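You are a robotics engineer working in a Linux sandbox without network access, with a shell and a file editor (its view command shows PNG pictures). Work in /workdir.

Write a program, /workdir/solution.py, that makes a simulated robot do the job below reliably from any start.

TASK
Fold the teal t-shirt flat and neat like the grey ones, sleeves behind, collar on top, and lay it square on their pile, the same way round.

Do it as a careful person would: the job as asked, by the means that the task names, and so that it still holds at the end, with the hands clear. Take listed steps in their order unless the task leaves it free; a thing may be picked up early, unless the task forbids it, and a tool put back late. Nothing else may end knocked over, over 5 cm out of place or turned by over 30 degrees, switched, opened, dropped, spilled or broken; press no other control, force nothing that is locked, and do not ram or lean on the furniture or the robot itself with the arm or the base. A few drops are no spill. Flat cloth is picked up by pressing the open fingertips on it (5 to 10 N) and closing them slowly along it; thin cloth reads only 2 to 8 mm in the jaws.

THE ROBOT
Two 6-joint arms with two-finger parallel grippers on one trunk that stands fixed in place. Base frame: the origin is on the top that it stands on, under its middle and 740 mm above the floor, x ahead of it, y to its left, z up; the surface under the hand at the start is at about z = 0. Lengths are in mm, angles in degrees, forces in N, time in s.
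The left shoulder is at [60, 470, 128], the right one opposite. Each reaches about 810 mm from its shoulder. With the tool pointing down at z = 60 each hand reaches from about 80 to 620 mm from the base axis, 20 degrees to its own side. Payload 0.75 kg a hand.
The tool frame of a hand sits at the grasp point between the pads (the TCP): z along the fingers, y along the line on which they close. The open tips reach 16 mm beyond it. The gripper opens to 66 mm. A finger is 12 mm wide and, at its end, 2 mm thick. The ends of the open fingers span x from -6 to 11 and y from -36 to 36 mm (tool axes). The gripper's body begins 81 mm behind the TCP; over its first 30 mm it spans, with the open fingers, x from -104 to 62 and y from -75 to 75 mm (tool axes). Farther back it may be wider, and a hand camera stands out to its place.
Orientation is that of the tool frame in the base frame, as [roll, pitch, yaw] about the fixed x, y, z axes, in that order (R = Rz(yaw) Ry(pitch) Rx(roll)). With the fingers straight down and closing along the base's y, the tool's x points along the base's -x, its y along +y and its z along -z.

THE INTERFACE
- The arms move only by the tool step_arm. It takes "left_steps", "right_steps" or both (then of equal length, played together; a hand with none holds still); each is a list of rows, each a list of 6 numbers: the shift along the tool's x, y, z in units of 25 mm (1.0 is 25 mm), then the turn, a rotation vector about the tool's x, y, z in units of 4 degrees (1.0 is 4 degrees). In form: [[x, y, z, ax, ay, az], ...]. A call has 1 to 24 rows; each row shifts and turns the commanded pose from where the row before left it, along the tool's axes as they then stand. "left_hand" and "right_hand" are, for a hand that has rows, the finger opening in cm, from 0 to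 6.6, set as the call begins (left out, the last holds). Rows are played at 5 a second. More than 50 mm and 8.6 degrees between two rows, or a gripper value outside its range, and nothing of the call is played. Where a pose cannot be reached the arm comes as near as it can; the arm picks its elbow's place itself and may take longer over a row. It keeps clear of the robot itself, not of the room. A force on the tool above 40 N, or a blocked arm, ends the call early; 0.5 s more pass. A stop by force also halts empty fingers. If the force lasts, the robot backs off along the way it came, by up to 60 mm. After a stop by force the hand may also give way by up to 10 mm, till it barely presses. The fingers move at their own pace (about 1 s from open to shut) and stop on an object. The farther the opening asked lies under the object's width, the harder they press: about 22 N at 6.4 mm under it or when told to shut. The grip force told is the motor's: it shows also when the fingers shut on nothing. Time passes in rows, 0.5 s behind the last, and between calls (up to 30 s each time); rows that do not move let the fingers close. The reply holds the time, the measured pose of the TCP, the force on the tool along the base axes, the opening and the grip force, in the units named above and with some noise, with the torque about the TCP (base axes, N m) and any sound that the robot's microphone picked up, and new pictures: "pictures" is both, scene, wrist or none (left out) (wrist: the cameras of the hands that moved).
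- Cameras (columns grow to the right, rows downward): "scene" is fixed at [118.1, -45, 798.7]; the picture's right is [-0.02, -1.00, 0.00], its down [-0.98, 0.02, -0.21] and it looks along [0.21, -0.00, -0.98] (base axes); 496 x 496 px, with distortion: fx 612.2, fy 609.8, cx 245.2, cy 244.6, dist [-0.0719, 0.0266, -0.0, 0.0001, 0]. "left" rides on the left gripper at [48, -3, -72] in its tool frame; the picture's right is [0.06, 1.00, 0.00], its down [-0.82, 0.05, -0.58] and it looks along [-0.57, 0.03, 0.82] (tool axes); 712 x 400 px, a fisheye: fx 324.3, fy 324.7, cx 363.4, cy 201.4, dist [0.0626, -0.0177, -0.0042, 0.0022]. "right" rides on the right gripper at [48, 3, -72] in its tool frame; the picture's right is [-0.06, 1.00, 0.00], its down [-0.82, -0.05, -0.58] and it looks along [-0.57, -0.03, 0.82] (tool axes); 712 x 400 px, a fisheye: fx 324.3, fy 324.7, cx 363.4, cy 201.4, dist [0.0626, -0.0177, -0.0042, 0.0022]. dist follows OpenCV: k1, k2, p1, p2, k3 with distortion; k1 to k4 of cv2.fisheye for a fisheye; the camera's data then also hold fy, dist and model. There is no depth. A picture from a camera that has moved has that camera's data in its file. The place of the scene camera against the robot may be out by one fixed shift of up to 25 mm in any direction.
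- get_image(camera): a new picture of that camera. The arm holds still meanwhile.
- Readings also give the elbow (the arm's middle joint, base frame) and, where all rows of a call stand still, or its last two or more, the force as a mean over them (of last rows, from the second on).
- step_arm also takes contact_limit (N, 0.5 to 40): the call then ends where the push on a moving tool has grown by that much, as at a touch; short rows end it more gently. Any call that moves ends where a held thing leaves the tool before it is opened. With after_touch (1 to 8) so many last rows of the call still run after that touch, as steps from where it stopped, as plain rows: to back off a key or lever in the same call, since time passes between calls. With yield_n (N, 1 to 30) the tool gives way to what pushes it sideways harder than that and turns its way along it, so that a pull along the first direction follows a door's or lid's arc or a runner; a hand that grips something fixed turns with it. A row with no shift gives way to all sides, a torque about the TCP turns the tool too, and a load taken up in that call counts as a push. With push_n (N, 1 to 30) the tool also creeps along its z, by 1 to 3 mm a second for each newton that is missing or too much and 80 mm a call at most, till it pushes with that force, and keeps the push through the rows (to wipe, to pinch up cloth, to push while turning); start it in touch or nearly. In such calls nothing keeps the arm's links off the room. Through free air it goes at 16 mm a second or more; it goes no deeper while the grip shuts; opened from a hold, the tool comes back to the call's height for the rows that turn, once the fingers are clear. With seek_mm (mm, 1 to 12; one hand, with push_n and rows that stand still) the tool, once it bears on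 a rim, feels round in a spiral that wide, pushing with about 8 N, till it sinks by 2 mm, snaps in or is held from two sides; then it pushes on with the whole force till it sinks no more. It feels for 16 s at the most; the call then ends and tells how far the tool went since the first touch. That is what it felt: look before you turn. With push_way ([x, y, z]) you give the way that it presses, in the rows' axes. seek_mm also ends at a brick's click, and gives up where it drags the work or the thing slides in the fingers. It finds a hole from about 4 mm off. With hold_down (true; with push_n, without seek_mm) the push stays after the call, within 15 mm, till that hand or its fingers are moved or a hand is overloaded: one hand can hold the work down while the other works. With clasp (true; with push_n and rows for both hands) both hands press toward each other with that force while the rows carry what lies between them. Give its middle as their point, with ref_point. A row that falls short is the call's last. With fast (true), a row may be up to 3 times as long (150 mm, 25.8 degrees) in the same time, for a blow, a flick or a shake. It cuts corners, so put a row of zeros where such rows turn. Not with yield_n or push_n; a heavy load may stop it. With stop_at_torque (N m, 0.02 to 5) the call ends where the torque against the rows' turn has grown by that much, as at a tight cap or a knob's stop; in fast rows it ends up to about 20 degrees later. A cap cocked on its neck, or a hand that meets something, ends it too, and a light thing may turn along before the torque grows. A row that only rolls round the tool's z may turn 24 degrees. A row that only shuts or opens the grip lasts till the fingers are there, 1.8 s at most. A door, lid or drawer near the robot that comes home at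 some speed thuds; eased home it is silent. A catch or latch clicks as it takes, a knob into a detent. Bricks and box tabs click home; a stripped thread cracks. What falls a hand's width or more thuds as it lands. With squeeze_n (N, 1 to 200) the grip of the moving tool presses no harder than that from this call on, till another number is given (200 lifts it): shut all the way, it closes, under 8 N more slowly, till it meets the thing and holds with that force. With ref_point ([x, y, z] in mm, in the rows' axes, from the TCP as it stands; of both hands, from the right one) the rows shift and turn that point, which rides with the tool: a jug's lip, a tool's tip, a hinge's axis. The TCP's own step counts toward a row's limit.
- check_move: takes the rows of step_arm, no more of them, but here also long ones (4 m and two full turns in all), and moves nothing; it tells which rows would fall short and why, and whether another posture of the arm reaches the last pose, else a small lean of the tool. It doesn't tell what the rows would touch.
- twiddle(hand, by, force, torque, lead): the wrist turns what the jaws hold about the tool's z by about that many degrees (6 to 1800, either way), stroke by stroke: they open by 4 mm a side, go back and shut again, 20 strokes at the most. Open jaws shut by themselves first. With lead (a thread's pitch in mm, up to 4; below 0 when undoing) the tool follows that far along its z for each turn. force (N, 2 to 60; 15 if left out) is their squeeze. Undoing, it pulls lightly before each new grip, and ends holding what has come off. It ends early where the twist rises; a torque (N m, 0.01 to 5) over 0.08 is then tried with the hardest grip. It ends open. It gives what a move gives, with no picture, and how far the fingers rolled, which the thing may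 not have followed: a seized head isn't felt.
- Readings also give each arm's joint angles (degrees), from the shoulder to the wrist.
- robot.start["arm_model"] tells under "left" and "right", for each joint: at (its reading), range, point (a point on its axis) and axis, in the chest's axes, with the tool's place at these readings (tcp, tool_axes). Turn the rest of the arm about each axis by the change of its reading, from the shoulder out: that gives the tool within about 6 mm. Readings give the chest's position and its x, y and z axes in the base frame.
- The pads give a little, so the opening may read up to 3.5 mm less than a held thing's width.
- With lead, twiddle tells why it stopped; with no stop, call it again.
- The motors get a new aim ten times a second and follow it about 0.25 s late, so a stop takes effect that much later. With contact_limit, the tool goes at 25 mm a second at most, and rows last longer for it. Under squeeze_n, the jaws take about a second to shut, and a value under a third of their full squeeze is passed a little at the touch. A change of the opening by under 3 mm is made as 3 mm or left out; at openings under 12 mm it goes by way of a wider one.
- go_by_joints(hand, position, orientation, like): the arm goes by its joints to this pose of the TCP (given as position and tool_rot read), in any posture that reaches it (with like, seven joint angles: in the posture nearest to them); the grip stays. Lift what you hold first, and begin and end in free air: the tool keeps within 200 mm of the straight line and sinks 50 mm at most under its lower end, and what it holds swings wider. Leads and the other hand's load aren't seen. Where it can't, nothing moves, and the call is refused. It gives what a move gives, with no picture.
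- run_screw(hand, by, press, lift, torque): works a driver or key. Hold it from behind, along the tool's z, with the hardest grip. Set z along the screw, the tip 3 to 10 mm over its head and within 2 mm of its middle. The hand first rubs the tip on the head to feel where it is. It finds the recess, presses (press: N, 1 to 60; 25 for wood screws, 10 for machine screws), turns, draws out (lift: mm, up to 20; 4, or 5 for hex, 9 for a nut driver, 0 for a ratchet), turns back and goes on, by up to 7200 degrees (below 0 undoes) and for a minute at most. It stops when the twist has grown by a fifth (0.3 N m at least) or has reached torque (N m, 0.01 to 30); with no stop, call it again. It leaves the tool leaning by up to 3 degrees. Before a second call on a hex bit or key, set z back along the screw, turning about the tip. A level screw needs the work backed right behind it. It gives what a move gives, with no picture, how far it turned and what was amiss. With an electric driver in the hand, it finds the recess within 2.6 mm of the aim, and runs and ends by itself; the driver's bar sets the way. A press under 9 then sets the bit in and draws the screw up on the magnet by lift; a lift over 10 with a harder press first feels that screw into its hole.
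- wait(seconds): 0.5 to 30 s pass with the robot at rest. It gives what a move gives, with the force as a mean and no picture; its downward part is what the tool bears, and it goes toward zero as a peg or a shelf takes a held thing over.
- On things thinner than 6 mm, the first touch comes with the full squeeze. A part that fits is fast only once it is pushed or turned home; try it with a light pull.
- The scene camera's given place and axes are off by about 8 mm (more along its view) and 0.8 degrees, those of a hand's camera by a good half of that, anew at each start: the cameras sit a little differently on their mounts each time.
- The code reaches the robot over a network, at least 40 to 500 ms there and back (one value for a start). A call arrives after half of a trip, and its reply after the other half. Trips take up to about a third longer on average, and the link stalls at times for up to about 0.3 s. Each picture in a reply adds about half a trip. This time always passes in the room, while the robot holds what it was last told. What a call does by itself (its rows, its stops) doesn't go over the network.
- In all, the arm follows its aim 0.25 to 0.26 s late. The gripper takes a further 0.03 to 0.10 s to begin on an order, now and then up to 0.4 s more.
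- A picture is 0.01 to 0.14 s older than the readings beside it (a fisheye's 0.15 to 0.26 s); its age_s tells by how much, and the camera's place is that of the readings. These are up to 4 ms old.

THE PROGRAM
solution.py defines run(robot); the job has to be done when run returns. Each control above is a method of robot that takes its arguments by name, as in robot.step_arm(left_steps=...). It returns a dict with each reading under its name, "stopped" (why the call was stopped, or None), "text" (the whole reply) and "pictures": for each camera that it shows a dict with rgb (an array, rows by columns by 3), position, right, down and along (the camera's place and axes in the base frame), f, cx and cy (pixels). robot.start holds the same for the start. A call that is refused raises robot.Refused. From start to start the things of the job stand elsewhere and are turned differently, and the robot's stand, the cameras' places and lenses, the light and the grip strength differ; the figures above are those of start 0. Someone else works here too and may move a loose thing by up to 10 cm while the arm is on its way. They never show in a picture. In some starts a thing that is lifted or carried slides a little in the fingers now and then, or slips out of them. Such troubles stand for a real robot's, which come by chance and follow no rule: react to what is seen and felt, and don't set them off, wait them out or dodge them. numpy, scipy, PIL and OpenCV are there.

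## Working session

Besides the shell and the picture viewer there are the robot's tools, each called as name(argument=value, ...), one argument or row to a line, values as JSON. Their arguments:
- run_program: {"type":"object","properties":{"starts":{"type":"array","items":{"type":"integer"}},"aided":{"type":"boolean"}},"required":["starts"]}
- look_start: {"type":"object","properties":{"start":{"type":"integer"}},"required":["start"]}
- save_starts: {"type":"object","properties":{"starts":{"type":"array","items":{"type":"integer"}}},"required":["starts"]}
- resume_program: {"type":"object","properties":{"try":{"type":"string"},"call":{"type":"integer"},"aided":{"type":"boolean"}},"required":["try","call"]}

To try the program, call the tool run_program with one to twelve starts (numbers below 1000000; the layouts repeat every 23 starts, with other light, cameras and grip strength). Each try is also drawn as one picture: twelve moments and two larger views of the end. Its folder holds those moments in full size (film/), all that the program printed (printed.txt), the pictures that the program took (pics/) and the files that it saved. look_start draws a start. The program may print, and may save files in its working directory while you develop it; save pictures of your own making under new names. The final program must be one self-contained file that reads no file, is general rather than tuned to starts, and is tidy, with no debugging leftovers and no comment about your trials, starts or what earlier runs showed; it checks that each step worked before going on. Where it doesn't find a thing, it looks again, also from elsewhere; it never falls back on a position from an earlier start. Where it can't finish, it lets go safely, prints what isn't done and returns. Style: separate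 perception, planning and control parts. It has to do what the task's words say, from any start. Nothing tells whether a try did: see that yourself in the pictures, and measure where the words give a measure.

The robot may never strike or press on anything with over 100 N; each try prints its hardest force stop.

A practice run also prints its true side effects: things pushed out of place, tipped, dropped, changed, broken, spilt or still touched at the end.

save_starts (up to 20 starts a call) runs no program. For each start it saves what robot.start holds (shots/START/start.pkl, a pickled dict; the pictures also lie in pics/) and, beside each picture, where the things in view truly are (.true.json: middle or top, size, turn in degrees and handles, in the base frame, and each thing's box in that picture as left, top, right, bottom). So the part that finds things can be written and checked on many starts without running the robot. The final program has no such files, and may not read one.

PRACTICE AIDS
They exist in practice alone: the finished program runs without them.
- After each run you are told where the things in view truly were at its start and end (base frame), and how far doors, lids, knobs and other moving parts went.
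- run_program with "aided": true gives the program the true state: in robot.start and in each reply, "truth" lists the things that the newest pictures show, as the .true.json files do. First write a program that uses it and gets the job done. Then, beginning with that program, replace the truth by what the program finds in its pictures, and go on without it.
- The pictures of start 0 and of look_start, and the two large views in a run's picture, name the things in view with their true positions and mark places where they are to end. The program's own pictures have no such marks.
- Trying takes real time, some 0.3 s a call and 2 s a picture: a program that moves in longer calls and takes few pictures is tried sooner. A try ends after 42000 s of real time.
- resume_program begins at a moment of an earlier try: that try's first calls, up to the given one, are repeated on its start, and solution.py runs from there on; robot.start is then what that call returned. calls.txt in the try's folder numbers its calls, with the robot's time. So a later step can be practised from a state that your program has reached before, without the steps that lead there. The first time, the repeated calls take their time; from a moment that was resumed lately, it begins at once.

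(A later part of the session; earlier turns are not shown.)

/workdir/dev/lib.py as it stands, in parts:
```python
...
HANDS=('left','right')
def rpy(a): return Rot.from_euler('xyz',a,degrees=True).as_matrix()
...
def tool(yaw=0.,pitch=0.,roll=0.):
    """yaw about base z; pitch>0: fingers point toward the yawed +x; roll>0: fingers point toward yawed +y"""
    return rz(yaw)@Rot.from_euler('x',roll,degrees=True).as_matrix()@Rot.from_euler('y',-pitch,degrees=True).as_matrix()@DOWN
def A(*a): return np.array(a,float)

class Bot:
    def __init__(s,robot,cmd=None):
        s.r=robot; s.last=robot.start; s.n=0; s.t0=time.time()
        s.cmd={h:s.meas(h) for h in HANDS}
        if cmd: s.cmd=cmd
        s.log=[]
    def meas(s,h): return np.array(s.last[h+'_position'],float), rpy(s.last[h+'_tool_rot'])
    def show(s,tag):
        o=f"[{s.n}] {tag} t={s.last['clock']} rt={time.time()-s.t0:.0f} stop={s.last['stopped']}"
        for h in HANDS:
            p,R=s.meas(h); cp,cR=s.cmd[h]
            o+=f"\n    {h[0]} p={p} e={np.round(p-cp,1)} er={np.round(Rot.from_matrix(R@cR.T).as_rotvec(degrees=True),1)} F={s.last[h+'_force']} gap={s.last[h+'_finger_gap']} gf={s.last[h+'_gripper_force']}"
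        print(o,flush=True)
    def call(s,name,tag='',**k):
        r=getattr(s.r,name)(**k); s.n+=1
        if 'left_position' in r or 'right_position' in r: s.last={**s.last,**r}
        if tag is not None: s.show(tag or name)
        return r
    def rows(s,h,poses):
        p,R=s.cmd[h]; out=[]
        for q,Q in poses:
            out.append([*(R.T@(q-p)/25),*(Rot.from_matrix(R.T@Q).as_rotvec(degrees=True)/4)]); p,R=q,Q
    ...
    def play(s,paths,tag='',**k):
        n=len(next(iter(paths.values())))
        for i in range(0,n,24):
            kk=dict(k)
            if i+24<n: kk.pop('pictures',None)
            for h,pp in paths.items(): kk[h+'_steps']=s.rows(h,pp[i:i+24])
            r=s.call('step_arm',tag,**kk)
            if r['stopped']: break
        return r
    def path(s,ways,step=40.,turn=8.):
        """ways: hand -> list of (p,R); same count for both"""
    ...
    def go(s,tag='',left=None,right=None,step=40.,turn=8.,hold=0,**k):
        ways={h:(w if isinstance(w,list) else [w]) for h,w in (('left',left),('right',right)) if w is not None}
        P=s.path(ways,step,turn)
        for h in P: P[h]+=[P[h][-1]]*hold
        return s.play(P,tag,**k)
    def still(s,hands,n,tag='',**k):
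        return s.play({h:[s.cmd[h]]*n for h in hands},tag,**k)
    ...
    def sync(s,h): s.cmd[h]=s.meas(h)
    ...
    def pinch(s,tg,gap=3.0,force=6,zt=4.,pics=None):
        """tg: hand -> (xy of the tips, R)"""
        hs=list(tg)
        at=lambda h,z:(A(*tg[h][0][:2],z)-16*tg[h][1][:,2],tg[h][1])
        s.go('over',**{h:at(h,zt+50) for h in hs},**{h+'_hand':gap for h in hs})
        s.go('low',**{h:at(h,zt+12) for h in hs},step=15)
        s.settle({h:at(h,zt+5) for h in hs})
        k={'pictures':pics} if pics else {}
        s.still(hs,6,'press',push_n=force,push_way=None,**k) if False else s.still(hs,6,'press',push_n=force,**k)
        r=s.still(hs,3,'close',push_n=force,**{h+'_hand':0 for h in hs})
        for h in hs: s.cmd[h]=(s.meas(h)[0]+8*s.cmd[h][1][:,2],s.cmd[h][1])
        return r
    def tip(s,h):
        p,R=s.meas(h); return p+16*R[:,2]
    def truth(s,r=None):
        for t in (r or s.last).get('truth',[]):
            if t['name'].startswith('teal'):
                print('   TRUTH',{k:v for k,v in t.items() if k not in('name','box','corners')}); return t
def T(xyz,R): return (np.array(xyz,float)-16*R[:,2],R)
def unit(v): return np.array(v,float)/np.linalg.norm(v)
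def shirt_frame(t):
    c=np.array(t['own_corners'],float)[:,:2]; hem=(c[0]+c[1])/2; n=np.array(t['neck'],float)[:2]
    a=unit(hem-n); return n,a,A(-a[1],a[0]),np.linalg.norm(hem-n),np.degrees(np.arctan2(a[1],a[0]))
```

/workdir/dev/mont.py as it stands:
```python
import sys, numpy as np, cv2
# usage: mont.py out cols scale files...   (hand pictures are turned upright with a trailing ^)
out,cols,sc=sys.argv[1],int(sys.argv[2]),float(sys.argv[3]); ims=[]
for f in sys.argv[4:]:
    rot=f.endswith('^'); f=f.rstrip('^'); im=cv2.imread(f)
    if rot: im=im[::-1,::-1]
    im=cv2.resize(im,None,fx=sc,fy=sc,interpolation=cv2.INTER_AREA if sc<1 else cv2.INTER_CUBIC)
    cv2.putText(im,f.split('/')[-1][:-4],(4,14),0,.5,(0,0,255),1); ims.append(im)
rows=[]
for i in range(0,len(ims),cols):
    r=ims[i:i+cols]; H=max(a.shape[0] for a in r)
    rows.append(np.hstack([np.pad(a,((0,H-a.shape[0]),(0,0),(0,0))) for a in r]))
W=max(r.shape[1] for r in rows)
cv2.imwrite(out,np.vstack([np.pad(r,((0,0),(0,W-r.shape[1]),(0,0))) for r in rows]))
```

run_program(
  starts=[13],
  aided=true,
)

```text
start 13: the program ran to its end; ended at 27 s after 12 calls; force stops 1, the hardest at 40 N; side effects: teal tee is still touched; picture: runs/005_start13/film.png
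truly, at the start (base frame, mm): teal t-shirt middle [319.0, -33.0, 2.0], its own corners (two of the hem, then the upper outer ends) [[577.0, -217.0, 2.0], [580.0, 147.0, 3.0], [194.0, 242.0, 3.0], [190.0, -306.0, 3.0]], the middle of its top edge [95.0, -31.0, 2.0], 100% lying open; folded grey t-shirt middle [430.0, 408.0, 31.0], turned 91.0 degrees; folded grey t-shirt middle [422.0, 403.0, 10.0], turned 89.0 degrees
truly, at the end (base frame, mm): teal t-shirt middle [388.0, 92.0, 5.0], its own corners (two of the hem, then the upper outer ends) [[643.0, -53.0, 2.0], [627.0, 176.0, 2.0], [242.0, 148.0, 1.0], [253.0, -142.0, 2.0]], the middle of its top edge [178.0, 133.0, 13.0], 74% lying open; folded grey t-shirt middle [422.0, 403.0, 10.0], turned 89.0 degrees; folded grey t-shirt middle [430.0, 408.0, 31.0], turned 91.0 degrees
 F=[1.0, 8.0, 0.5] gap=4.2 gf=9.5
   TRUTH {'centre': [332.0, -31.0, 38.0], 'top_z': 137.0, 'own_corners': [[596.0, -164.0, 2.0], [587.0, 64.0, 53.0], [193.0, 105.0, 1.0], [212.0, -269.0, 3.0]], 'lies_open': 0.69, 'neck': [112.0, -14.0, 47.0]}
[8] turn t=19.2 rt=99 stop=None
    l p=[552.2  69.4 121.3] e=[ 112.2 -143.9 -144.7] er=[ 20.4 -17.7 -83.9] F=[-1.4, 0.3, -1.5] gap=3.1 gf=27.0
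    r p=[170.5  -3.6 155.3] e=[-269.5  209.7 -110.7] er=[-10.5   5.8 -78.2] F=[2.3, 7.5, 1.1] gap=4.2 gf=9.1
   TRUTH {'centre': [333.0, -34.0, 35.0], 'top_z': 147.0, 'own_corners': [[596.0, -163.0, 2.0], [583.0, 80.0, 45.0], [178.0, 70.0, 1.0], [213.0, -268.0, 2.0]], 'lies_open': 0.67, 'neck': [120.0, -27.0, 56.0]}
[9] lay1 t=21.9 rt=120 stop=None
    l p=[584.6 171.6  19.4] e=[304.6 -41.7 -86.6] er=[ 19.3 -21.1 -85.7] F=[-3.4, -5.6, 11.2] gap=3.4 gf=27.0
    r p=[145.2 104.7  36.7] e=[-134.8  318.   -69.3] er=[ -8.9   5.8 -80.2] F=[4.3, -3.7, 0.4] gap=4.2 gf=8.9
   TRUTH {'centre': [359.0, 25.0, 5.0], 'top_z': 26.0, 'own_corners': [[635.0, -91.0, 2.0], [606.0, 133.0, 2.0], [193.0, 83.0, 1.0], [268.0, -233.0, 3.0]], 'lies_open': 0.76, 'neck': [135.0, 22.0, 10.0]}
[10] lay2 t=24.2 rt=147 stop=stopped in row 9 (left hand): the force on the tool passed its limit at 40 N (the readings are from after the stop); the commanded pose is now the measured one
    l p=[609.9 209.6  19.3] e=[441.9  -3.7  -6.6] er=[ 10.7 -37.7 -90.6] F=[1.1, -1.9, 6.5] gap=3.1 gf=26.7
    r p=[169.5 175.2  24.4] e=[  1.5 388.5  -1.5] er=[-13.7  -3.1 -82.6] F=[3.5, -1.5, 2.5] gap=3.9 gf=8.6
   TRUTH {'centre': [374.0, 91.0, 5.0], 'top_z': 26.0, 'own_corners': [[635.0, -46.0, 2.0], [628.0, 176.0, 2.0], [219.0, 144.0, 1.0], [255.0, -150.0, 2.0]], 'lies_open': 0.73, 'neck': [155.0, 119.0, 16.0]}
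[11] open t=26.0 rt=167 stop=None
    l p=[613.2 213.   22. ] e=[ 4.452e+02 -3.000e-01 -3.900e+00] er=[ 11.1 -37.8 -90.2] F=[-1.2, 1.6, 5.2] gap=29.7 gf=0.0
    r p=[148.4 177.   27.9] e=[-19.6 390.3   2. ] er=[-14.1  -3.4 -80.4] F=[-1.0, -4.5, 0.7] gap=30.0 gf=0.1
[12] up t=26.8 rt=175 stop=None
    l p=[596.5 223.1  26.4] e=[ 396.5  -96.9 -189.6] er=[ 32.8 -13.1 -83.3] F=[5.4, -3.4, -0.9] gap=30.2 gf=0.1
    r p=[148.5 177.2  26.2] e=[ -51.5  497.2 -189.8] er=[  7.2  21.3 -82.1] F=[0.3, 2.8, -0.5] gap=30.0 gf=0.0
   TRUTH {'centre': [388.0, 92.0, 5.0], 'top_z': 29.0, 'own_corners': [[643.0, -53.0, 2.0], [627.0, 176.0, 2.0], [242.0, 148.0, 1.0], [253.0, -142.0, 2.0]], 'lies_open': 0.74, 'neck': [178.0, 133.0, 13.0]}
```

```bash
cd /workdir/runs/005_start13; head -28 printed.txt | cut -c1-250
```

```text
   TRUTH {'centre': [319.0, -33.0, 2.0], 'top_z': 8.0, 'own_corners': [[577.0, -217.0, 2.0], [580.0, 147.0, 3.0], [194.0, 242.0, 3.0], [190.0, -306.0, 3.0]], 'lies_open': 1.0, 'neck': [95.0, -31.0, 2.0]}
[1] pre t=5.4 rt=2 stop=None
    l p=[554.3  69.3 117. ] e=[-3.   2.1 -3. ] er=[0.5 0.9 0.2] F=[-4.4, 5.2, -0.5] gap=66.1 gf=0.0
    r p=[129.8  66.9 117.2] e=[-1.  -3.8 -2.8] er=[-1.4 -0.1  0.6] F=[-0.8, -7.3, -1.0] gap=66.1 gf=0.1
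[2] over t=6.3 rt=3 stop=None
    l p=[547.9  70.   53.2] e=[ -1.9   2.8 -14.9] er=[ 1.3  1.7 -0.2] F=[5.5, -5.3, -0.3] gap=30.0 gf=0.1
    r p=[129.4  69.4  72.1] e=[-4.2 -1.3  2.3] er=[-0.5 -0.2  0.4] F=[0.4, 0.9, 1.0] gap=30.0 gf=0.1
[3] low t=7.5 rt=3 stop=None
    l p=[549.1  68.9  34.9] e=[-0.7  1.7  4.8] er=[ 0.1  0.5 -0.2] F=[0.4, -1.2, 1.6] gap=30.0 gf=0.1
    r p=[129.6  70.1  34.7] e=[-4.  -0.6  2.9] er=[-0.6 -0.3  0.3] F=[0.7, 2.2, 2.0] gap=30.0 gf=0.1
[4] settle t=8.3 rt=5 stop=None
    l p=[549.   68.7  18.8] e=[-0.8  1.5 -4.3] er=[ 0.5  0.9 -0.1] F=[-2.6, 3.5, 0.7] gap=30.0 gf=0.1
    r p=[134.4  69.8  23.5] e=[ 0.8 -0.9 -1.3] er=[-0.6 -0.3  0.3] F=[-0.3, 1.7, 2.2] gap=30.0 gf=0.1
[5] press t=10.0 rt=18 stop=None
    l p=[553.2  64.3  17.6] e=[ 3.4 -2.9 -5.5] er=[ 0.   0.1 -0.4] F=[-5.4, 5.0, 6.8] gap=30.0 gf=0.1
    r p=[134.5  71.   21.8] e=[ 0.9  0.3 -3. ] er=[-0.1 -0.3  0.3] F=[0.6, -0.8, 9.6] gap=30.0 gf=0.0
[6] close t=16.1 rt=74 stop=None
    l p=[554.6  60.9  17.4] e=[ 4.8 -6.3 -5.7] er=[-0.3 -0.4 -0.7] F=[0.4, -0.3, 7.6] gap=3.4 gf=27.5
    r p=[135.   70.2  21.7] e=[ 1.4 -0.5 -3.1] er=[-0.3 -0.1  0.1] F=[0.2, 0.9, 7.1] gap=4.2 gf=9.4
[7] lift t=18.0 rt=91 stop=None
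    l p=[555.   57.6 131. ] e=[ -12.     4.6 -103.1] er=[ 0.2  0.6 -8.9] F=[-1.8, 1.2, -0.6] gap=3.1 gf=27.0
    r p=[150.9  33.1 145.7] e=[ -5.6  49.  -90.1] er=[-1.8  0.2 -6.6] F=[1.0, 8.0, 0.5] gap=4.2 gf=9.5
   TRUTH {'centre': [332.0, -31.0, 38.0], 'top_z': 137.0, 'own_corners': [[596.0, -164.0, 2.0], [587.0, 64.0, 53.0], [193.0, 105.0, 1.0], [212.0, -269.0, 3.0]], 'lies_open': 0.69, 'neck': [112.0, -14.0, 47.0]}
[8] turn t=19.2 rt=99 stop=None
    l p=[552.2  69.4 121.3] e=[ 112.2 -143.9 -144.7] er=[ 20.4 -17.7 -83.9] F=[-1.4, 0.3, -1.5] gap=3.1 gf=27.0
    r p=[170.5  -3.6 155.3] e=[-269.5  209.7 -110.7] er=[-10.5   5.8 -78.2] F=[2.3, 7.5, 1.1] gap=4.2 gf=9.1
   TRUTH {'centre': [333.0, -34.0, 35.0], 'top_z': 147.0, 'own_corners': [[596.0, -163.0, 2.0], [583.0, 80.0, 45.0], [178.0, 70.0, 1.0], [213.0, -268.0, 2.0]], 'lies_open': 0.67, 'neck': [120.0, -27.0, 56.0]}
[9] lay1 t=21.9 rt=120 stop=None
```

View /workdir/runs/005_start13/film.png

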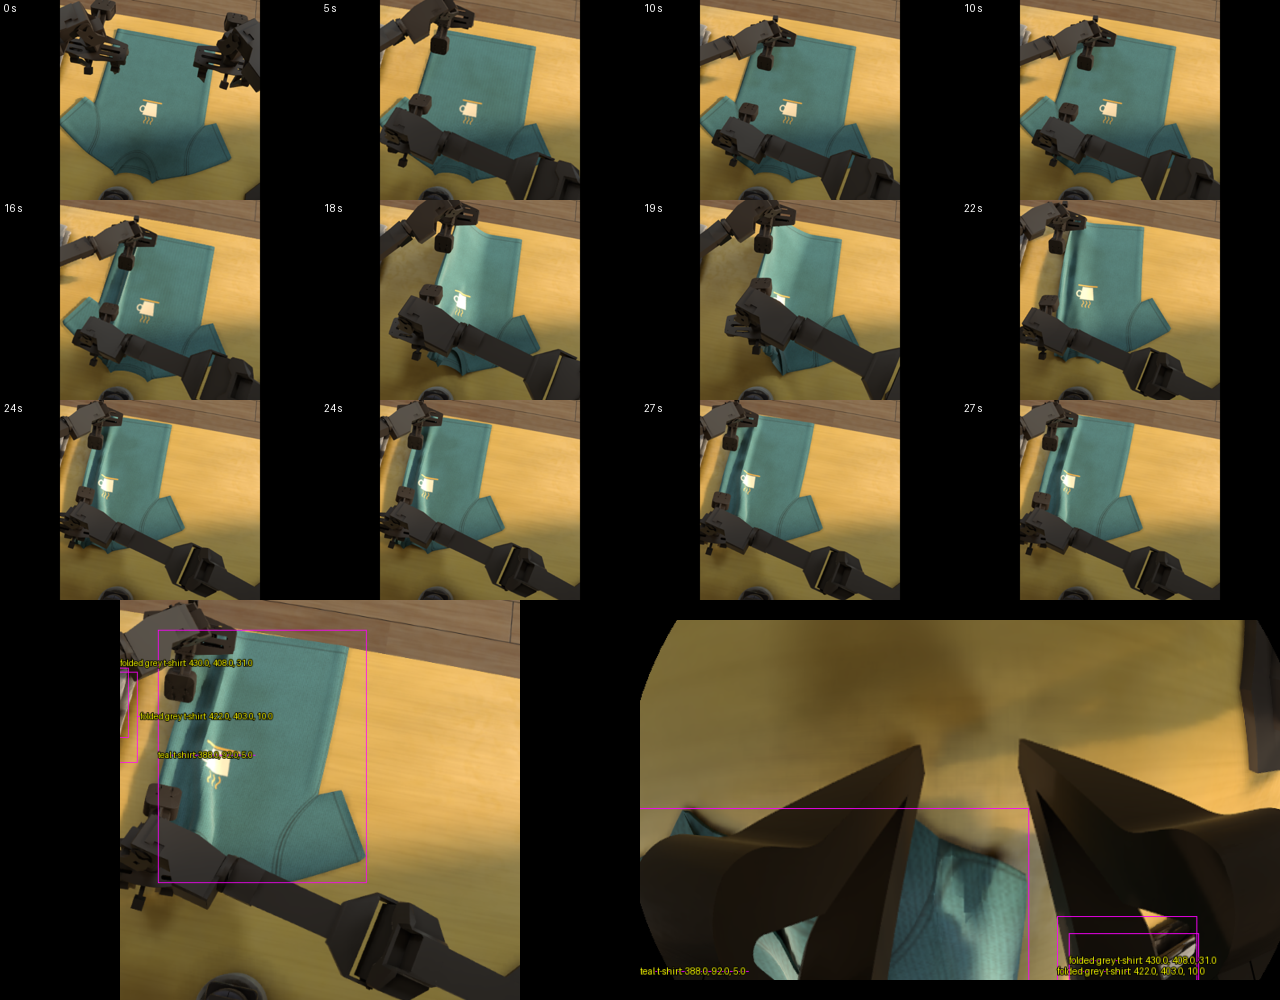

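```bash
cd /workdir && python3 - <<'E'
s=open('dev/lib.py').read()
s=s.replace("""        if tag is not None: s.show(tag or name)
""","""        if tag is not None: s.show(tag or name)
        for ln in r.get('text','').split('\\n'):
            if not ln.startswith(('left_','right_','clock','chest','left joints','right joints')) and name!='get_image': print('   TEXT',ln[:300])
""")
s=s.replace("""        n=len(next(iter(paths.values())))
        for i in range(0,n,24):""","""        n=len(next(iter(paths.values())))
        paths={h:[reachable(h,*x) for x in pp] for h,pp in paths.items()}
        for h,pp in paths.items():
            q=np.array([joints(h,*x) for x in pp])
            if np.abs(q[:,5]).max()>172 or q[:,4].max()>124 or np.abs(q[:,3]).max()>172: print('   JOINT WARN',h,q.min(0).round(),q.max(0).round())
        for i in range(0,n,24):""")
s=s.replace("""            if r['stopped']: break""","""            if r['stopped']:
                for h in paths: s.sync(h)
                break""")
s=s.replace("s.still(hs,6,'press',push_n=force,push_way=None,**k) if False else ","")
s+='''
SH={'left':A(60,470,128),'right':A(60,-470,128)}
def reachable(h,p,R,lim=580.):
    tip=p+16*R[:,2]; d=tip-SH[h]; ax=unit([d[1],-d[0],0])
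    f=lambda a: np.linalg.norm(tip-216*(Rot.from_rotvec(ax*a).as_matrix()@R)[:,2]-SH[h])
    if f(0)<=lim+.01: return p,R
    a=0.
    while f(a)>lim and a<1.6: a+=.002
    Q=Rot.from_rotvec(ax*a).as_matrix()@R
    return tip-16*Q[:,2],Q
def joints(h,p,R):
    w=p-200*R[:,2]-SH[h]; az=np.arctan2(w[1],w[0]); d=np.linalg.norm(w); L1,L2,off=306.,300.,np.radians(11.2)
    a=np.arccos(np.clip((L1*L1+d*d-L2*L2)/(2*L1*d),-1,1)); e=np.pi-np.arccos(np.clip((L1*L1+L2*L2-d*d)/(2*L1*L2),-1,1))
    up=np.arctan2(np.hypot(w[0],w[1]),w[2])-a
    F=Rot.from_euler('ZY',[az,up+e]).as_matrix()
    j5,j6,j7=Rot.from_matrix(F.T@R).as_euler('ZYZ')
    sg=-1 if h=='left' else 1
    return np.degrees([sg*az,up-off,e+off,sg*j5,j6,sg*j7])
def pair(c,ang,z,D,pl=0,pr=0,roll=0):
    """left hand at +D/2 along ang, right at -D/2; closing across; roll>0 points the fingers to the left of ang"""
    d=A(np.cos(np.radians(ang)),np.sin(np.radians(ang)))
    return T([*(c+d*D/2),z],tool(ang-180,pl,-roll)),T([*(c-d*D/2),z],tool(ang,pr,roll))
def seq(b,tag,L_,**k):
    r=b.go(tag,left=[x[0] for x in L_],right=[x[1] for x in L_],**k); b.truth(r); return r
'''
open('dev/lib.py','w').write(s)
E
python3 - <<'E'
exec(open('/workdir/dev/lib.py').read())
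print(joints('left',A(330.7,199,104.4),rpy([-119.4,.6,180])),[19.8, 4.5, 132.7, 82.1, 55.8, -40.1])
print(joints('right',A(332.3, -135.4, 19.5),rpy([179.2, 1.0, 179.9])),[51.0, 23.4, 99.1, -0.3, 56.3, 51.1])
E
cat > dev/e2.py <<'E'
def run(robot):
    b=Bot(robot)
    for h in HANDS: b.cmd[h]=(b.cmd[h][0],tool(0))
    t=b.truth(robot.start); n,a,l,L,yaw=shirt_frame(t)
    ps=n+a*35+l*102; ph=n+a*(L-22)+l*102
    b.go('pre',left=[(A(400,230,200),tool(-90)),(A(*ph,120),tool(yaw-180,-28))],right=[(A(250,-100,200),tool(0)),(A(*ps,120),tool(yaw,-10))])
    b.pinch({'left':(ph,tool(yaw-180,-28)),'right':(ps,tool(yaw,-10))})
    D=np.linalg.norm(ph-ps)
    c0=(ps+ph)/2
    seq(b,'lift',[pair(c0+A(10,-15),yaw+4,100,D,-28,-10),pair(c0+A(20,-30),yaw+15,220,D,-28,-10)],step=25,pictures='both')
    seq(b,'turn',[pair(A(380,0),45,250,D,-10,-10),pair(A(440,0),90,250,D)],step=25,turn=5,pictures='both')
    seq(b,'lay1',[pair(A(380,0),90,175,D),pair(A(280,0),90,90,D)],step=20,pictures='both')
    seq(b,'lay2',[pair(A(190,0),90,25,D,0,0,20),pair(A(160,0),90,12,D,0,0,30)],step=15,pictures='both')
    b.still(HANDS,2,'open',left_hand=3,right_hand=3)
    seq(b,'up',[pair(A(150,0),90,60,D,0,0,30),pair(A(200,0),90,200,740)],pictures='both')
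E
cat dev/lib.py dev/e2.py > solution.py
```

```text
[ 19.73779258   4.46253999 132.72155868  82.0518853   55.71331017
 -40.10027341] [19.8, 4.5, 132.7, 82.1, 55.8, -40.1]
[50.98878177 23.36387129 98.98890181 -0.33081131 56.39705512 51.26187675] [51.0, 23.4, 99.1, -0.3, 56.3, 51.1]
```

run_program(
  starts=[13],
  aided=true,
)

```text
start 13: the program ran to its end; ended at 29 s after 12 calls; force stops 0; side effects: none; picture: runs/006_start13/film.png
truly, at the start (base frame, mm): teal t-shirt middle [319.0, -33.0, 2.0], its own corners (two of the hem, then the upper outer ends) [[577.0, -217.0, 2.0], [580.0, 147.0, 3.0], [194.0, 242.0, 3.0], [190.0, -306.0, 3.0]], the middle of its top edge [95.0, -31.0, 2.0], 100% lying open; folded grey t-shirt middle [430.0, 408.0, 31.0], turned 91.0 degrees; folded grey t-shirt middle [422.0, 403.0, 10.0], turned 89.0 degrees
truly, at the end (base frame, mm): teal t-shirt middle [265.0, -22.0, 6.0], its own corners (two of the hem, then the upper outer ends) [[430.0, 223.0, 2.0], [192.0, 229.0, 2.0], [298.0, -149.0, 3.0], [331.0, -184.0, 1.0]], the middle of its top edge [250.0, -239.0, 2.0], 66% lying open; folded grey t-shirt middle [430.0, 408.0, 31.0], turned 91.0 degrees; folded grey t-shirt middle [422.0, 403.0, 10.0], turned 89.0 degrees
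4 gf=27.2
[7] lift t=15.0 rt=66 stop=None
    l p=[556.2  91.  207.6] e=[ -3.7  -2.  -24.4] er=[ 1.8  2.2 -1.1] F=[0.9, -1.5, -1.1] gap=3.1 gf=26.9
    r p=[162.7 -13.  222.5] e=[  2.4   0.8 -13.3] er=[-2.6  0.4 -0.2] F=[0.4, 0.3, -2.2] gap=3.1 gf=26.7
   TRUTH {'centre': [345.0, -6.0, 90.0], 'top_z': 215.0, 'own_corners': [[618.0, -45.0, 2.0], [588.0, 102.0, 131.0], [204.0, 15.0, 40.0], [261.0, -217.0, 3.0]], 'lies_open': 0.46, 'neck': [130.0, -39.0, 114.0]}
[8] turn t=19.5 rt=103 stop=None
    l p=[442.5 214.3 254.2] e=[  2.5   1.  -11.8] er=[ 1.1  1.3 -0.8] F=[6.5, -5.0, 2.4] gap=3.1 gf=26.8
    r p=[ 440.5 -213.   266.4] e=[0.5 0.3 0.4] er=[-0.9  0.7 -0. ] F=[-5.0, -2.8, -4.4] gap=3.1 gf=26.5
   TRUTH {'centre': [426.0, -29.0, 128.0], 'top_z': 263.0, 'own_corners': [[519.0, 186.0, 2.0], [418.0, 231.0, 186.0], [416.0, -150.0, 90.0], [333.0, -189.0, 1.0]], 'lies_open': 0.23, 'neck': [446.0, -241.0, 160.0]}
[9] lay1 t=22.5 rt=126 stop=None
    l p=[279.8 220.  101.8] e=[-0.2  6.7 -4.2] er=[ 1.   0.7 -0.9] F=[2.5, -3.4, 0.2] gap=3.1 gf=27.4
    r p=[ 282.4 -213.2  108.1] e=[2.4 0.1 2.1] er=[-1.   0.7  0.3] F=[4.2, 4.1, -0.9] gap=3.1 gf=27.0
   TRUTH {'centre': [340.0, -25.0, 30.0], 'top_z': 104.0, 'own_corners': [[508.0, 190.0, 2.0], [262.0, 233.0, 31.0], [358.0, -141.0, 11.0], [334.0, -188.0, 1.0]], 'lies_open': 0.47, 'neck': [338.0, -241.0, 21.0]}
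[10] lay2 t=25.4 rt=150 stop=None
    l p=[168.2 219.   29.2] e=[0.2 5.7 3.3] er=[-0.  -0.8 -0.8] F=[0.5, -0.3, 0.6] gap=3.1 gf=27.2
    r p=[ 171.3 -212.7   34.2] e=[3.3 0.6 8.3] er=[ 0.1 -0.5  0.3] F=[0.3, 0.5, 0.9] gap=3.1 gf=27.5
   TRUTH {'centre': [266.0, -22.0, 8.0], 'top_z': 35.0, 'own_corners': [[431.0, 223.0, 2.0], [185.0, 229.0, 1.0], [298.0, -149.0, 3.0], [331.0, -185.0, 1.0]], 'lies_open': 0.64, 'neck': [250.0, -239.0, 2.0]}
[11] open t=26.8 rt=160 stop=None
    l p=[166.9 219.4  29. ] e=[-1.1  6.1  3.1] er=[-0.1 -0.2 -0.4] F=[0.4, -1.1, 2.1] gap=30.0 gf=0.0
    r p=[ 170.9 -213.2   34. ] e=[2.9 0.1 8.1] er=[ 0.  -0.3  0.2] F=[0.9, 1.3, 0.7] gap=30.2 gf=0.1
[12] up t=29.0 rt=167 stop=None
    l p=[198.4 374.5 212.5] e=[-1.6  4.5 -3.5] er=[ 0.4  0.9 -0.4] F=[0.0, -0.2, -1.6] gap=30.2 gf=0.0
    r p=[ 199.3 -369.4  219.6] e=[-0.7  0.6  3.6] er=[-0.8  0.9  0.3] F=[-1.1, 0.0, -2.5] gap=30.2 gf=0.1
   TRUTH {'centre': [265.0, -22.0, 6.0], 'top_z': 30.0, 'own_corners': [[430.0, 223.0, 2.0], [192.0, 229.0, 2.0], [298.0, -149.0, 3.0], [331.0, -184.0, 1.0]], 'lies_open': 0.66, 'neck': [250.0, -239.0, 2.0]}
```

```bash
cd /workdir; P=runs/006_start13/pics; ls $P | grep png | tr '\n' ' '; python3 dev/mont.py tmp/a.png 3 .72 $P/008_scene.png $P/008_left.png^ $P/008_right.png^ $P/009_scene.png $P/009_left.png^ $P/009_right.png^ $P/010_scene.png $P/010_left.png^ $P/010_right.png^  $P/011_scene.png $P/011_left.png^ $P/011_right.png^ $P/013_scene.png $P/013_left.png^ $P/013_right.png^
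```

```text
000_left.png 000_right.png 000_scene.png 009_left.png 009_right.png 009_scene.png 010_left.png 010_right.png 010_scene.png 011_left.png 011_right.png 011_scene.png 012_left.png 012_right.png 012_scene.png 014_left.png 014_right.png 014_scene.png [ WARN:0@0.009] global loadsave.cpp:275 findDecoder imread_('runs/006_start13/pics/008_scene.png'): can't open/read file: check file path/integrity
Traceback (most recent call last):
  File "/workdir/dev/mont.py", line 7, in <module>
    im=cv2.resize(im,None,fx=sc,fy=sc,interpolation=cv2.INTER_AREA if sc<1 else cv2.INTER_CUBIC)
cv2.error: OpenCV(4.12.0) /io/opencv/modules/imgproc/src/resize.cpp:4208: error: (-215:Assertion failed) !ssize.empty() in function 'resize'
```

View /workdir/tmp/a.png

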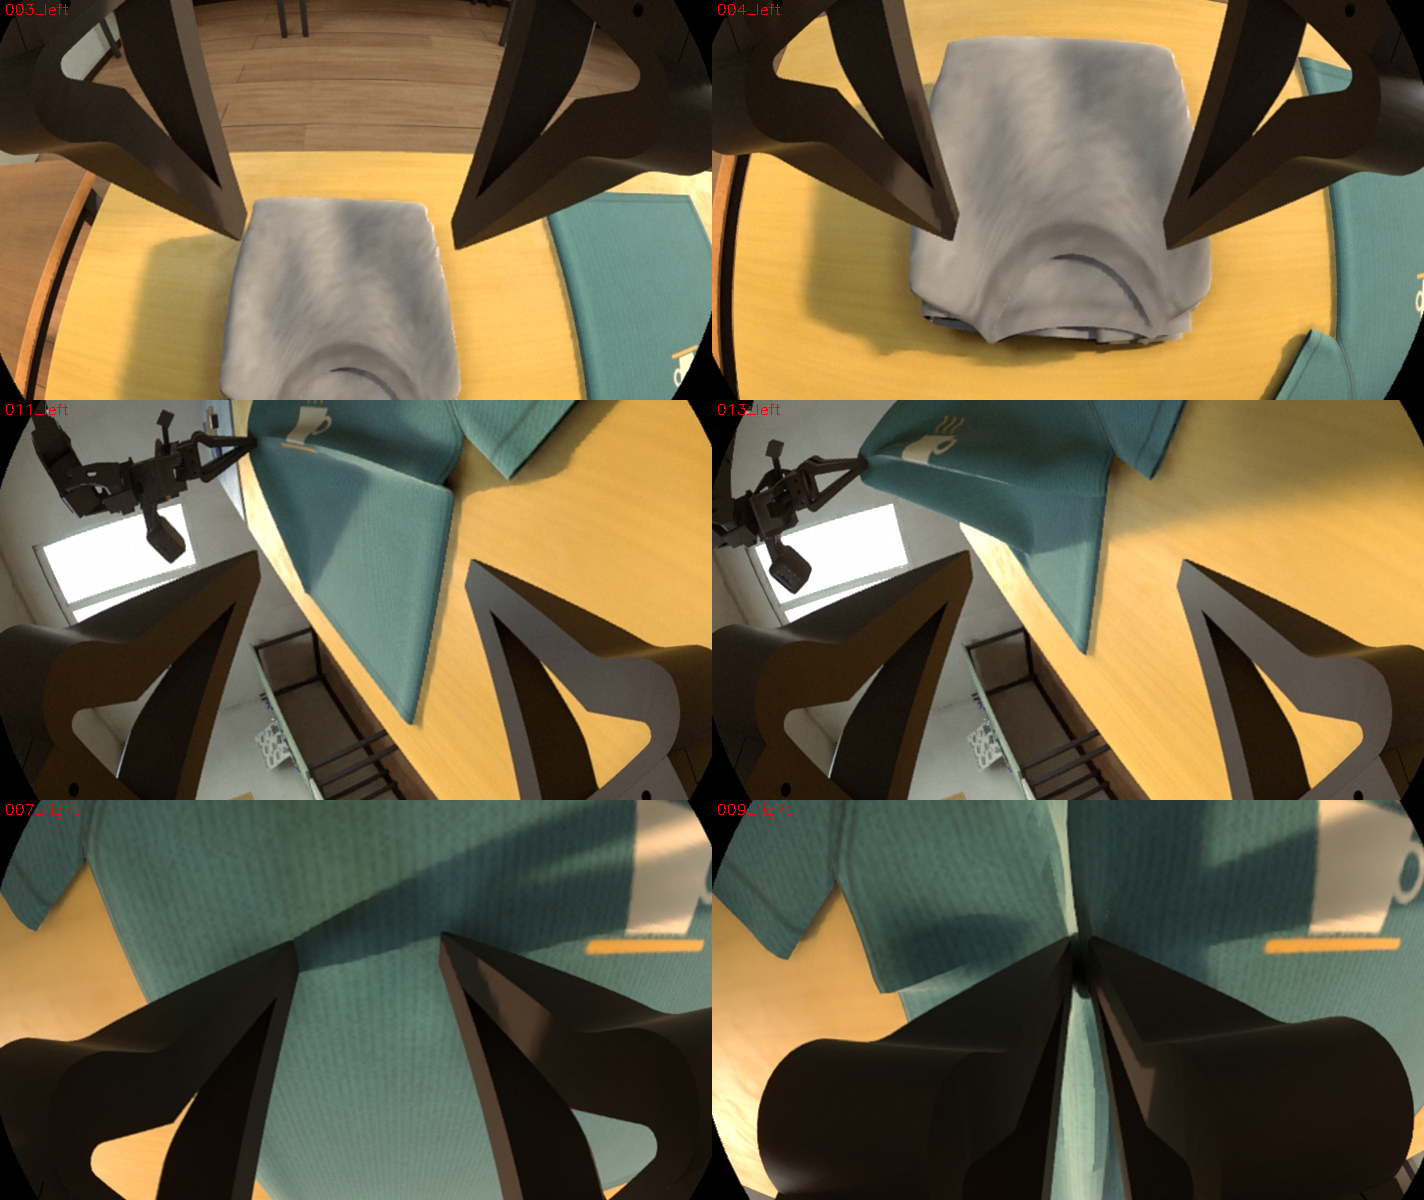

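```bash
cd /workdir; cat > dev/trip.sh <<'E'
#!/bin/bash
# trip.sh run scale n1 n2 ... : scene, left, right for each picture number
R=$(ls -d /workdir/runs/$1_*); S=$2; shift; shift; F=""
for n in "$@"; do n=$(printf %03d $n); F="$F $R/pics/${n}_scene.png $R/pics/${n}_left.png^ $R/pics/${n}_right.png^"; done
rm -f /workdir/tmp/a.png; python3 /workdir/dev/mont.py /workdir/tmp/a.png 3 $S $F
E
chmod +x dev/trip.sh; dev/trip.sh 006 .7 9 10 11 12 14
```

```text
(no output)
```

View /workdir/tmp/a.png

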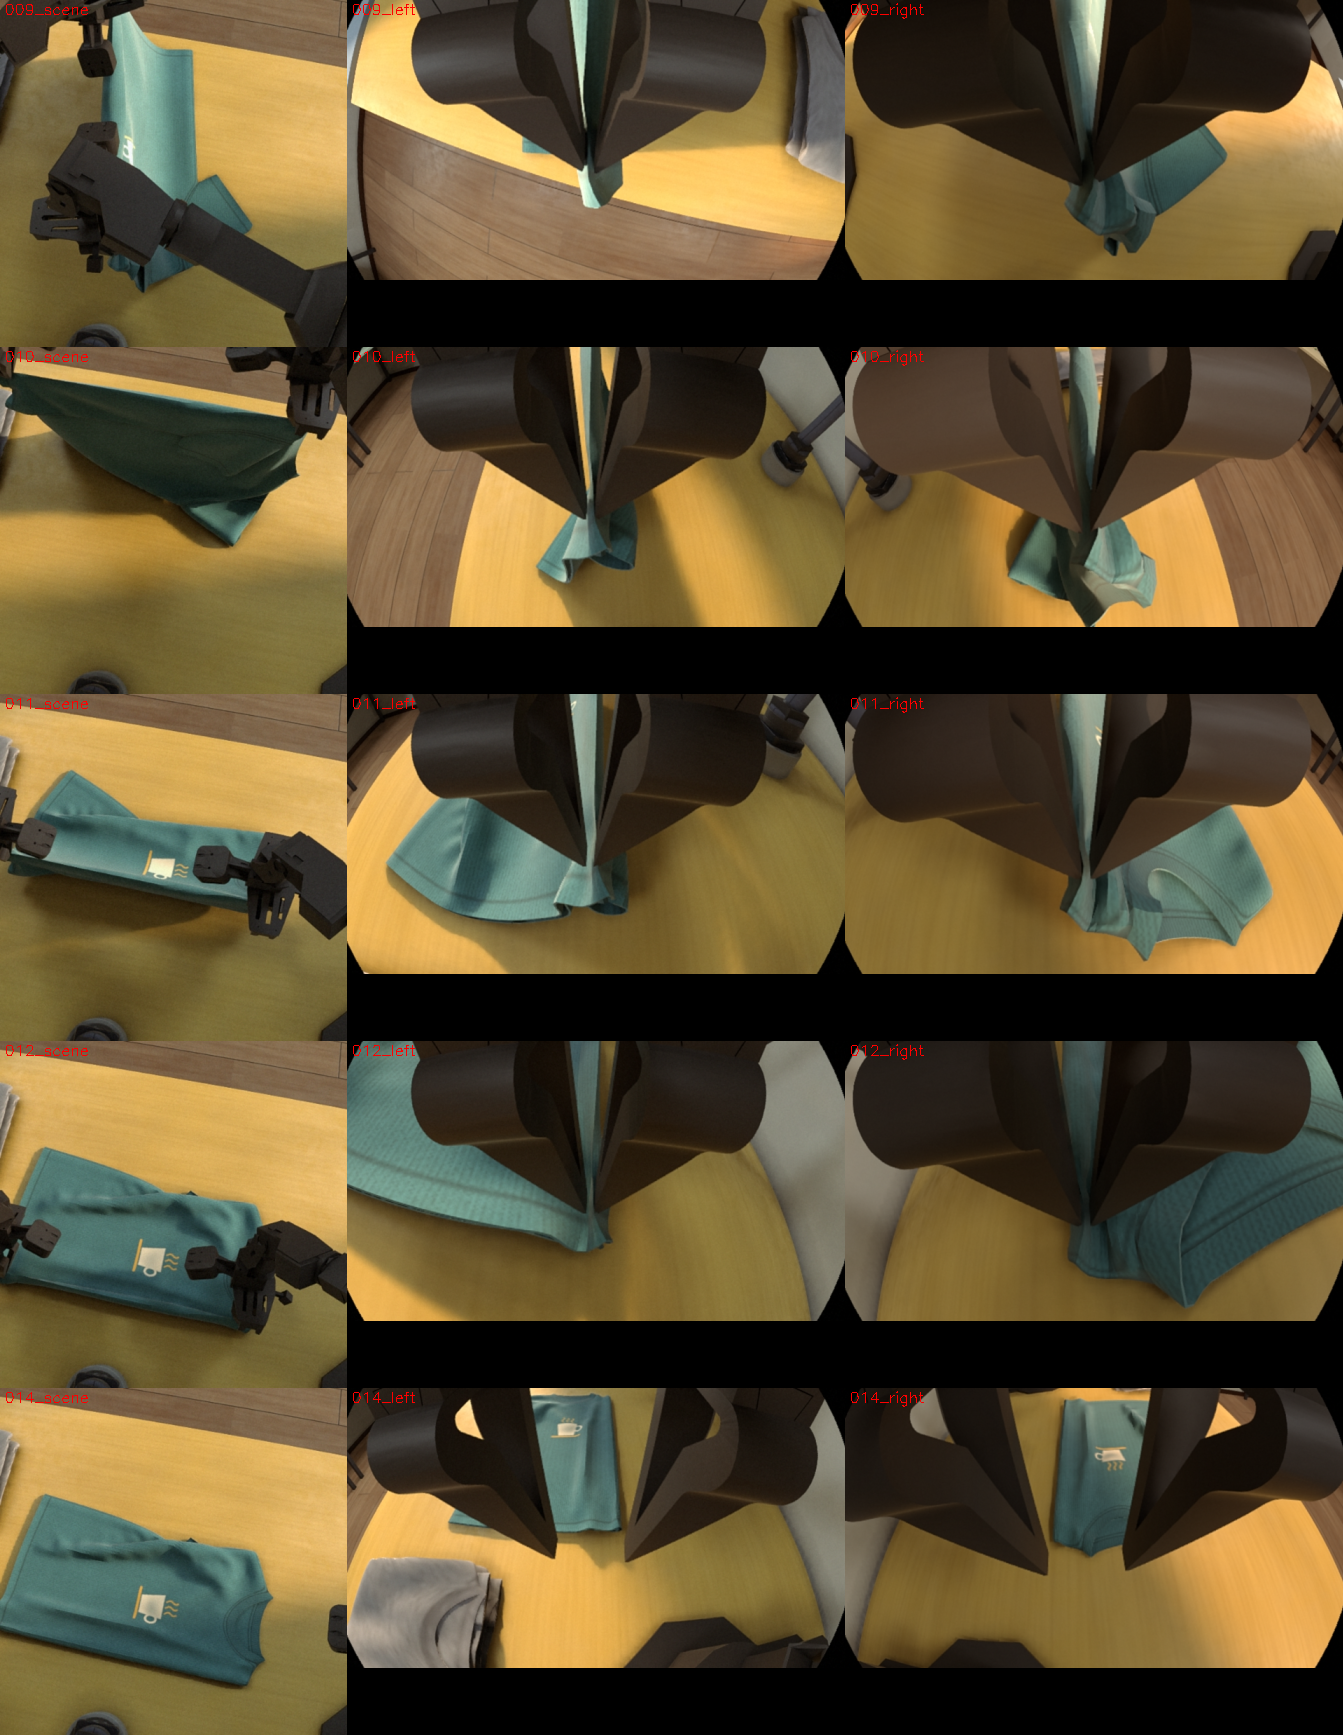

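```bash
cd /workdir && python3 - <<'E'
s=open('dev/lib.py').read()
s=s.replace("""        if cmd: s.cmd=cmd
        s.log=[]""","""        s.log={}
        import glob
        if s.last['clock']==0:
            for h in HANDS: s.cmd[h]=(s.cmd[h][0],tool(0))
        else:
            for f in sorted(glob.glob('/workdir/runs/*/cmds.pkl')):
                d=pickle.load(open(f,'rb'))
                if s.key() in d: s.cmd=d[s.key()]; print('cmd from',f)
    def key(s): return (s.last['clock'],tuple(s.last['left_position']),tuple(s.last['right_position']))
    def save(s):
        s.log[s.key()]=dict(s.cmd); pickle.dump(s.log,open('cmds.pkl','wb'))""")
s=s.replace("        if tag is not None: s.show(tag or name)\n","        s.save()\n        if tag is not None: s.show(tag or name)\n")
s=s.replace("""s.cmd[h][1][:,2],s.cmd[h][1])
        return r""","""s.cmd[h][1][:,2],s.cmd[h][1])
        s.save()
        return r""")
s=s.replace("s.meas(h)[0]+8*","s.meas(h)[0]+12*")
s=s.replace("""            o+=f"\\n    {h[0]} p={p} e={np.round(p-cp,1)} er={np.round(Rot.from_matrix(R@cR.T).as_rotvec(degrees=True),1)} F={s.last[h+'_force']} gap={s.last[h+'_finger_gap']} gf={s.last[h+'_gripper_force']}\"""",
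"""            o+=f"\\n    {h[0]} tip={np.round(p+16*R[:,2])} e={np.round(p-cp)} F={np.round(s.last[h+'_force'])} gap={s.last[h+'_finger_gap']} gf={s.last[h+'_gripper_force']}\"""")
s=s.replace("print('   TRUTH',{k:v for k,v in t.items() if k not in('name','box','corners')}); return t","print('   TRUTH',str({k:v for k,v in t.items() if k not in('name','box','corners')}).replace('.0,',',').replace('.0]',']')); return t")
open('dev/lib.py','w').write(s)
E
cat > dev/e3.py <<'E'
def run(robot):
    b=Bot(robot)
    t=b.truth(robot.start); n,a,l,L,yaw=shirt_frame(t)
    ps=n+a*35+l*102; ph=n+a*(L-22)+l*102
    b.go('pre',left=[(A(400,230,200),tool(-90)),(A(*ph,120),tool(yaw-180,-28))],right=[(A(250,-100,200),tool(0)),(A(*ps,120),tool(yaw,-10))])
    b.pinch({'left':(ph,tool(yaw-180,-28)),'right':(ps,tool(yaw,-10))})
    D=np.linalg.norm(ph-ps)
    c0=(ps+ph)/2
    seq(b,'lift',[pair(c0+A(0,-15),yaw+6,100,D,-28,-10),pair(c0+A(0,-35),yaw+25,260,D,-28,-10),pair(A(350,0),55,410,D,-10,0,-15)],step=35)
    seq(b,'turn',[pair(A(480,0),90,410,D,0,0,-35),pair(A(560,0),90,400,D,0,0,-40)],step=30,turn=6,hold=3,pictures='both')
    seq(b,'lay1',[pair(A(500,0),90,340,D,0,0,-40),pair(A(350,0),90,180,D,0,0,-40)],step=30,pictures='both')
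    seq(b,'lay2',[pair(A(240,0),90,75,D,0,0,-40),pair(A(180,0),90,25,D,0,0,-40),pair(A(165,0),90,18,D,0,0,-40)],step=20,pictures='both')
    b.still(HANDS,2,'open',left_hand=2,right_hand=2)
    seq(b,'up',[pair(A(140,0),90,50,D,0,0,-40),pair(A(200,0),90,200,840)],pictures='both')
E
cat dev/lib.py dev/e3.py > solution.py
cat > dev/ortho.py <<'E'
import sys, json, glob, numpy as np, cv2
def project(cam,P):
    d=P-np.array(cam['position']); X=d@np.array(cam['right']); Y=d@np.array(cam['down']); Z=d@np.array(cam['along'])
    k=cam['dist']
    if cam['model']=='fisheye':
        r=np.hypot(X,Y)+1e-9; t=np.arctan2(r,Z); td=t*(1+k[0]*t**2+k[1]*t**4+k[2]*t**6+k[3]*t**8); x=X/r*td; y=Y/r*td
        x=np.where(t<1.35,x,1e3)
    else:
        x=X/Z; y=Y/Z; r2=x*x+y*y; g=1+k[0]*r2+k[1]*r2*r2; x=x*g; y=y*g
    return cam['f']*x+cam['cx'],cam['fy']*y+cam['cy']
def ortho(f,x0,x1,y0,y1,z=4,res=1.):
    cam=json.load(open(f[:-4]+'.json')); im=cv2.imread(f)
    xs=np.arange(x1,x0,-res); ys=np.arange(y1,y0,-res); X,Y=np.meshgrid(xs,ys,indexing='ij')
    u,v=project(cam,np.stack([X,Y,0*X+z],-1))
    o=cv2.remap(im,u.astype('f4'),v.astype('f4'),cv2.INTER_CUBIC)
    for x in range(int(np.ceil(x0/100))*100,int(x1),100):
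        cv2.putText(o,str(x),(0,int((x1-x)/res)),0,.4,(0,0,255))
        for y in range(int(np.ceil(y0/100))*100,int(y1),100):
            cv2.drawMarker(o,(int((y1-y)/res),int((x1-x)/res)),(0,0,255),0,6)
            cv2.putText(o,str(y),(int((y1-y)/res),10),0,.4,(0,0,255))
    cv2.putText(o,f.split('/')[-1][:-4],(30,o.shape[0]-5),0,.45,(255,255,255))
    return o
if __name__=='__main__':
    # ortho.py x0 x1 y0 y1 z res run:name ...
    a=[float(v) for v in sys.argv[1:7]]; ims=[]
    for s in sys.argv[7:]:
        r,n=s.split(':'); ims.append(ortho(glob.glob(f'/workdir/runs/{r}_*/pics/{n}.png')[0],*a))
    c=max(1,1500//ims[0].shape[1]); c=min(c,len(ims))
    while len(ims)%c: ims.append(0*ims[0])
    cv2.imwrite('/workdir/tmp/o.png',np.vstack([np.hstack(ims[i:i+c]) for i in range(0,len(ims),c)]))
E
```

```text
(no output)
```

run_program(
  starts=[13],
  aided=true,
)

```text
start 13: the program ran to its end; ended at 34 s after 12 calls; force stops 0; side effects: none; picture: runs/007_start13/film.png
truly, at the start (base frame, mm): teal t-shirt middle [319.0, -33.0, 2.0], its own corners (two of the hem, then the upper outer ends) [[577.0, -217.0, 2.0], [580.0, 147.0, 3.0], [194.0, 242.0, 3.0], [190.0, -306.0, 3.0]], the middle of its top edge [95.0, -31.0, 2.0], 100% lying open; folded grey t-shirt middle [430.0, 408.0, 31.0], turned 91.0 degrees; folded grey t-shirt middle [422.0, 403.0, 10.0], turned 89.0 degrees
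truly, at the end (base frame, mm): teal t-shirt middle [297.0, -87.0, 13.0], its own corners (two of the hem, then the upper outer ends) [[299.0, 176.0, 13.0], [243.0, -11.0, 52.0], [285.0, -166.0, 1.0], [388.0, -170.0, 1.0]], the middle of its top edge [251.0, -241.0, 2.0], 41% lying open; folded grey t-shirt middle [430.0, 408.0, 31.0], turned 91.0 degrees; folded grey t-shirt middle [422.0, 403.0, 10.0], turned 89.0 degrees
 -0. -3.] F=[ 0. -0.  8.] gap=3.9 gf=10.8
   JOINT WARN right [ 71.   5.  45. -19.  79.   5.] [ 79.  44.  61.  10. 125.  75.]
[7] lift t=19.1 rt=109 stop=None
    l tip=[514. 139. 298.] e=[  42.  -39. -111.] F=[ 2. -3.  1.] gap=3.9 gf=8.3
    r tip=[176. -86. 303.] e=[ -46.   91. -106.] F=[ 0.  0. -2.] gap=3.9 gf=9.9
   TEXT right hand out of reach, approached as far as the arm can: row 12 (row 12: joint 5 at its end (1 is at the shoulder); short by 6.0 mm and 1.0 degrees)
   TRUTH {'centre': [324, 10, 168], 'top_z': 311, 'own_corners': [[537, 157, 26], [528, 165, 235], [193, -40, 134], [275, -141, 1]], 'lies_open': 0.2, 'neck': [148, -107, 208]}
[8] turn t=22.7 rt=133 stop=None
    l tip=[601. 155. 311.] e=[ 41. -60. -89.] F=[-5.  3. -5.] gap=3.9 gf=8.1
    r tip=[ 452. -239.  213.] e=[-104.  -22. -184.] F=[1. 3. 2.] gap=3.9 gf=10.0
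   TRUTH {'centre': [520, -37, 141], 'top_z': 319, 'own_corners': [[628, 228, 53], [605, 186, 250], [478, -143, 69], [437, -134, 1]], 'lies_open': 0.16, 'neck': [447, -247, 111]}
[9] lay1 t=26.3 rt=158 stop=stopped in row 11 (left hand): the held thing left the tool; the commanded pose is now the measured one
    l tip=[414. 296. 116.] e=[ 63.  79. -65.] F=[-1.  2. -0.] gap=0.8 gf=0.0
    r tip=[ 197. -172.   70.] e=[-147.   45. -108.] F=[ 0.  1. -0.] gap=3.4 gf=10.0
   TEXT stopped in row 11 (left hand): the held thing left the tool; the commanded pose is now the measured one
   TRUTH {'centre': [302, -84, 15], 'top_z': 72, 'own_corners': [[298, 176, 12], [243, -11, 52], [287, -163, 1], [394, -167, 1]], 'lies_open': 0.4, 'neck': [252, -223, 13]}
[10] lay2 t=29.9 rt=182 stop=None
    l tip=[169. 210.  23.] e=[ 4. -3.  5.] F=[1. 1. 0.] gap=0.8 gf=0.1
    r tip=[ 165. -210.   21.] e=[0. 3. 3.] F=[ 0.  0. -0.] gap=3.4 gf=9.1
   TRUTH {'centre': [296, -87, 13], 'top_z': 59, 'own_corners': [[299, 176, 13], [243, -11, 52], [285, -166, 1], [388, -170, 1]], 'lies_open': 0.41, 'neck': [249, -241, 2]}
[11] open t=31.2 rt=188 stop=None
    l tip=[169. 212.  22.] e=[ 4. -2.  4.] F=[-0. -1.  0.] gap=19.9 gf=0.0
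    r tip=[ 165. -211.   20.] e=[-0.  2.  2.] F=[ 1.  1. -0.] gap=19.6 gf=0.0
[12] up t=33.6 rt=194 stop=None
    l tip=[197. 419. 198.] e=[-3. -1. -2.] F=[-1.  0. -2.] gap=19.9 gf=0.0
    r tip=[ 196. -422.  196.] e=[-4. -2. -4.] F=[ 0. -2. -2.] gap=19.6 gf=0.1
   TRUTH {'centre': [297, -87, 13], 'top_z': 59, 'own_corners': [[299, 176, 13], [243, -11, 52], [285, -166, 1], [388, -170, 1]], 'lies_open': 0.41, 'neck': [251, -241, 2]}
```

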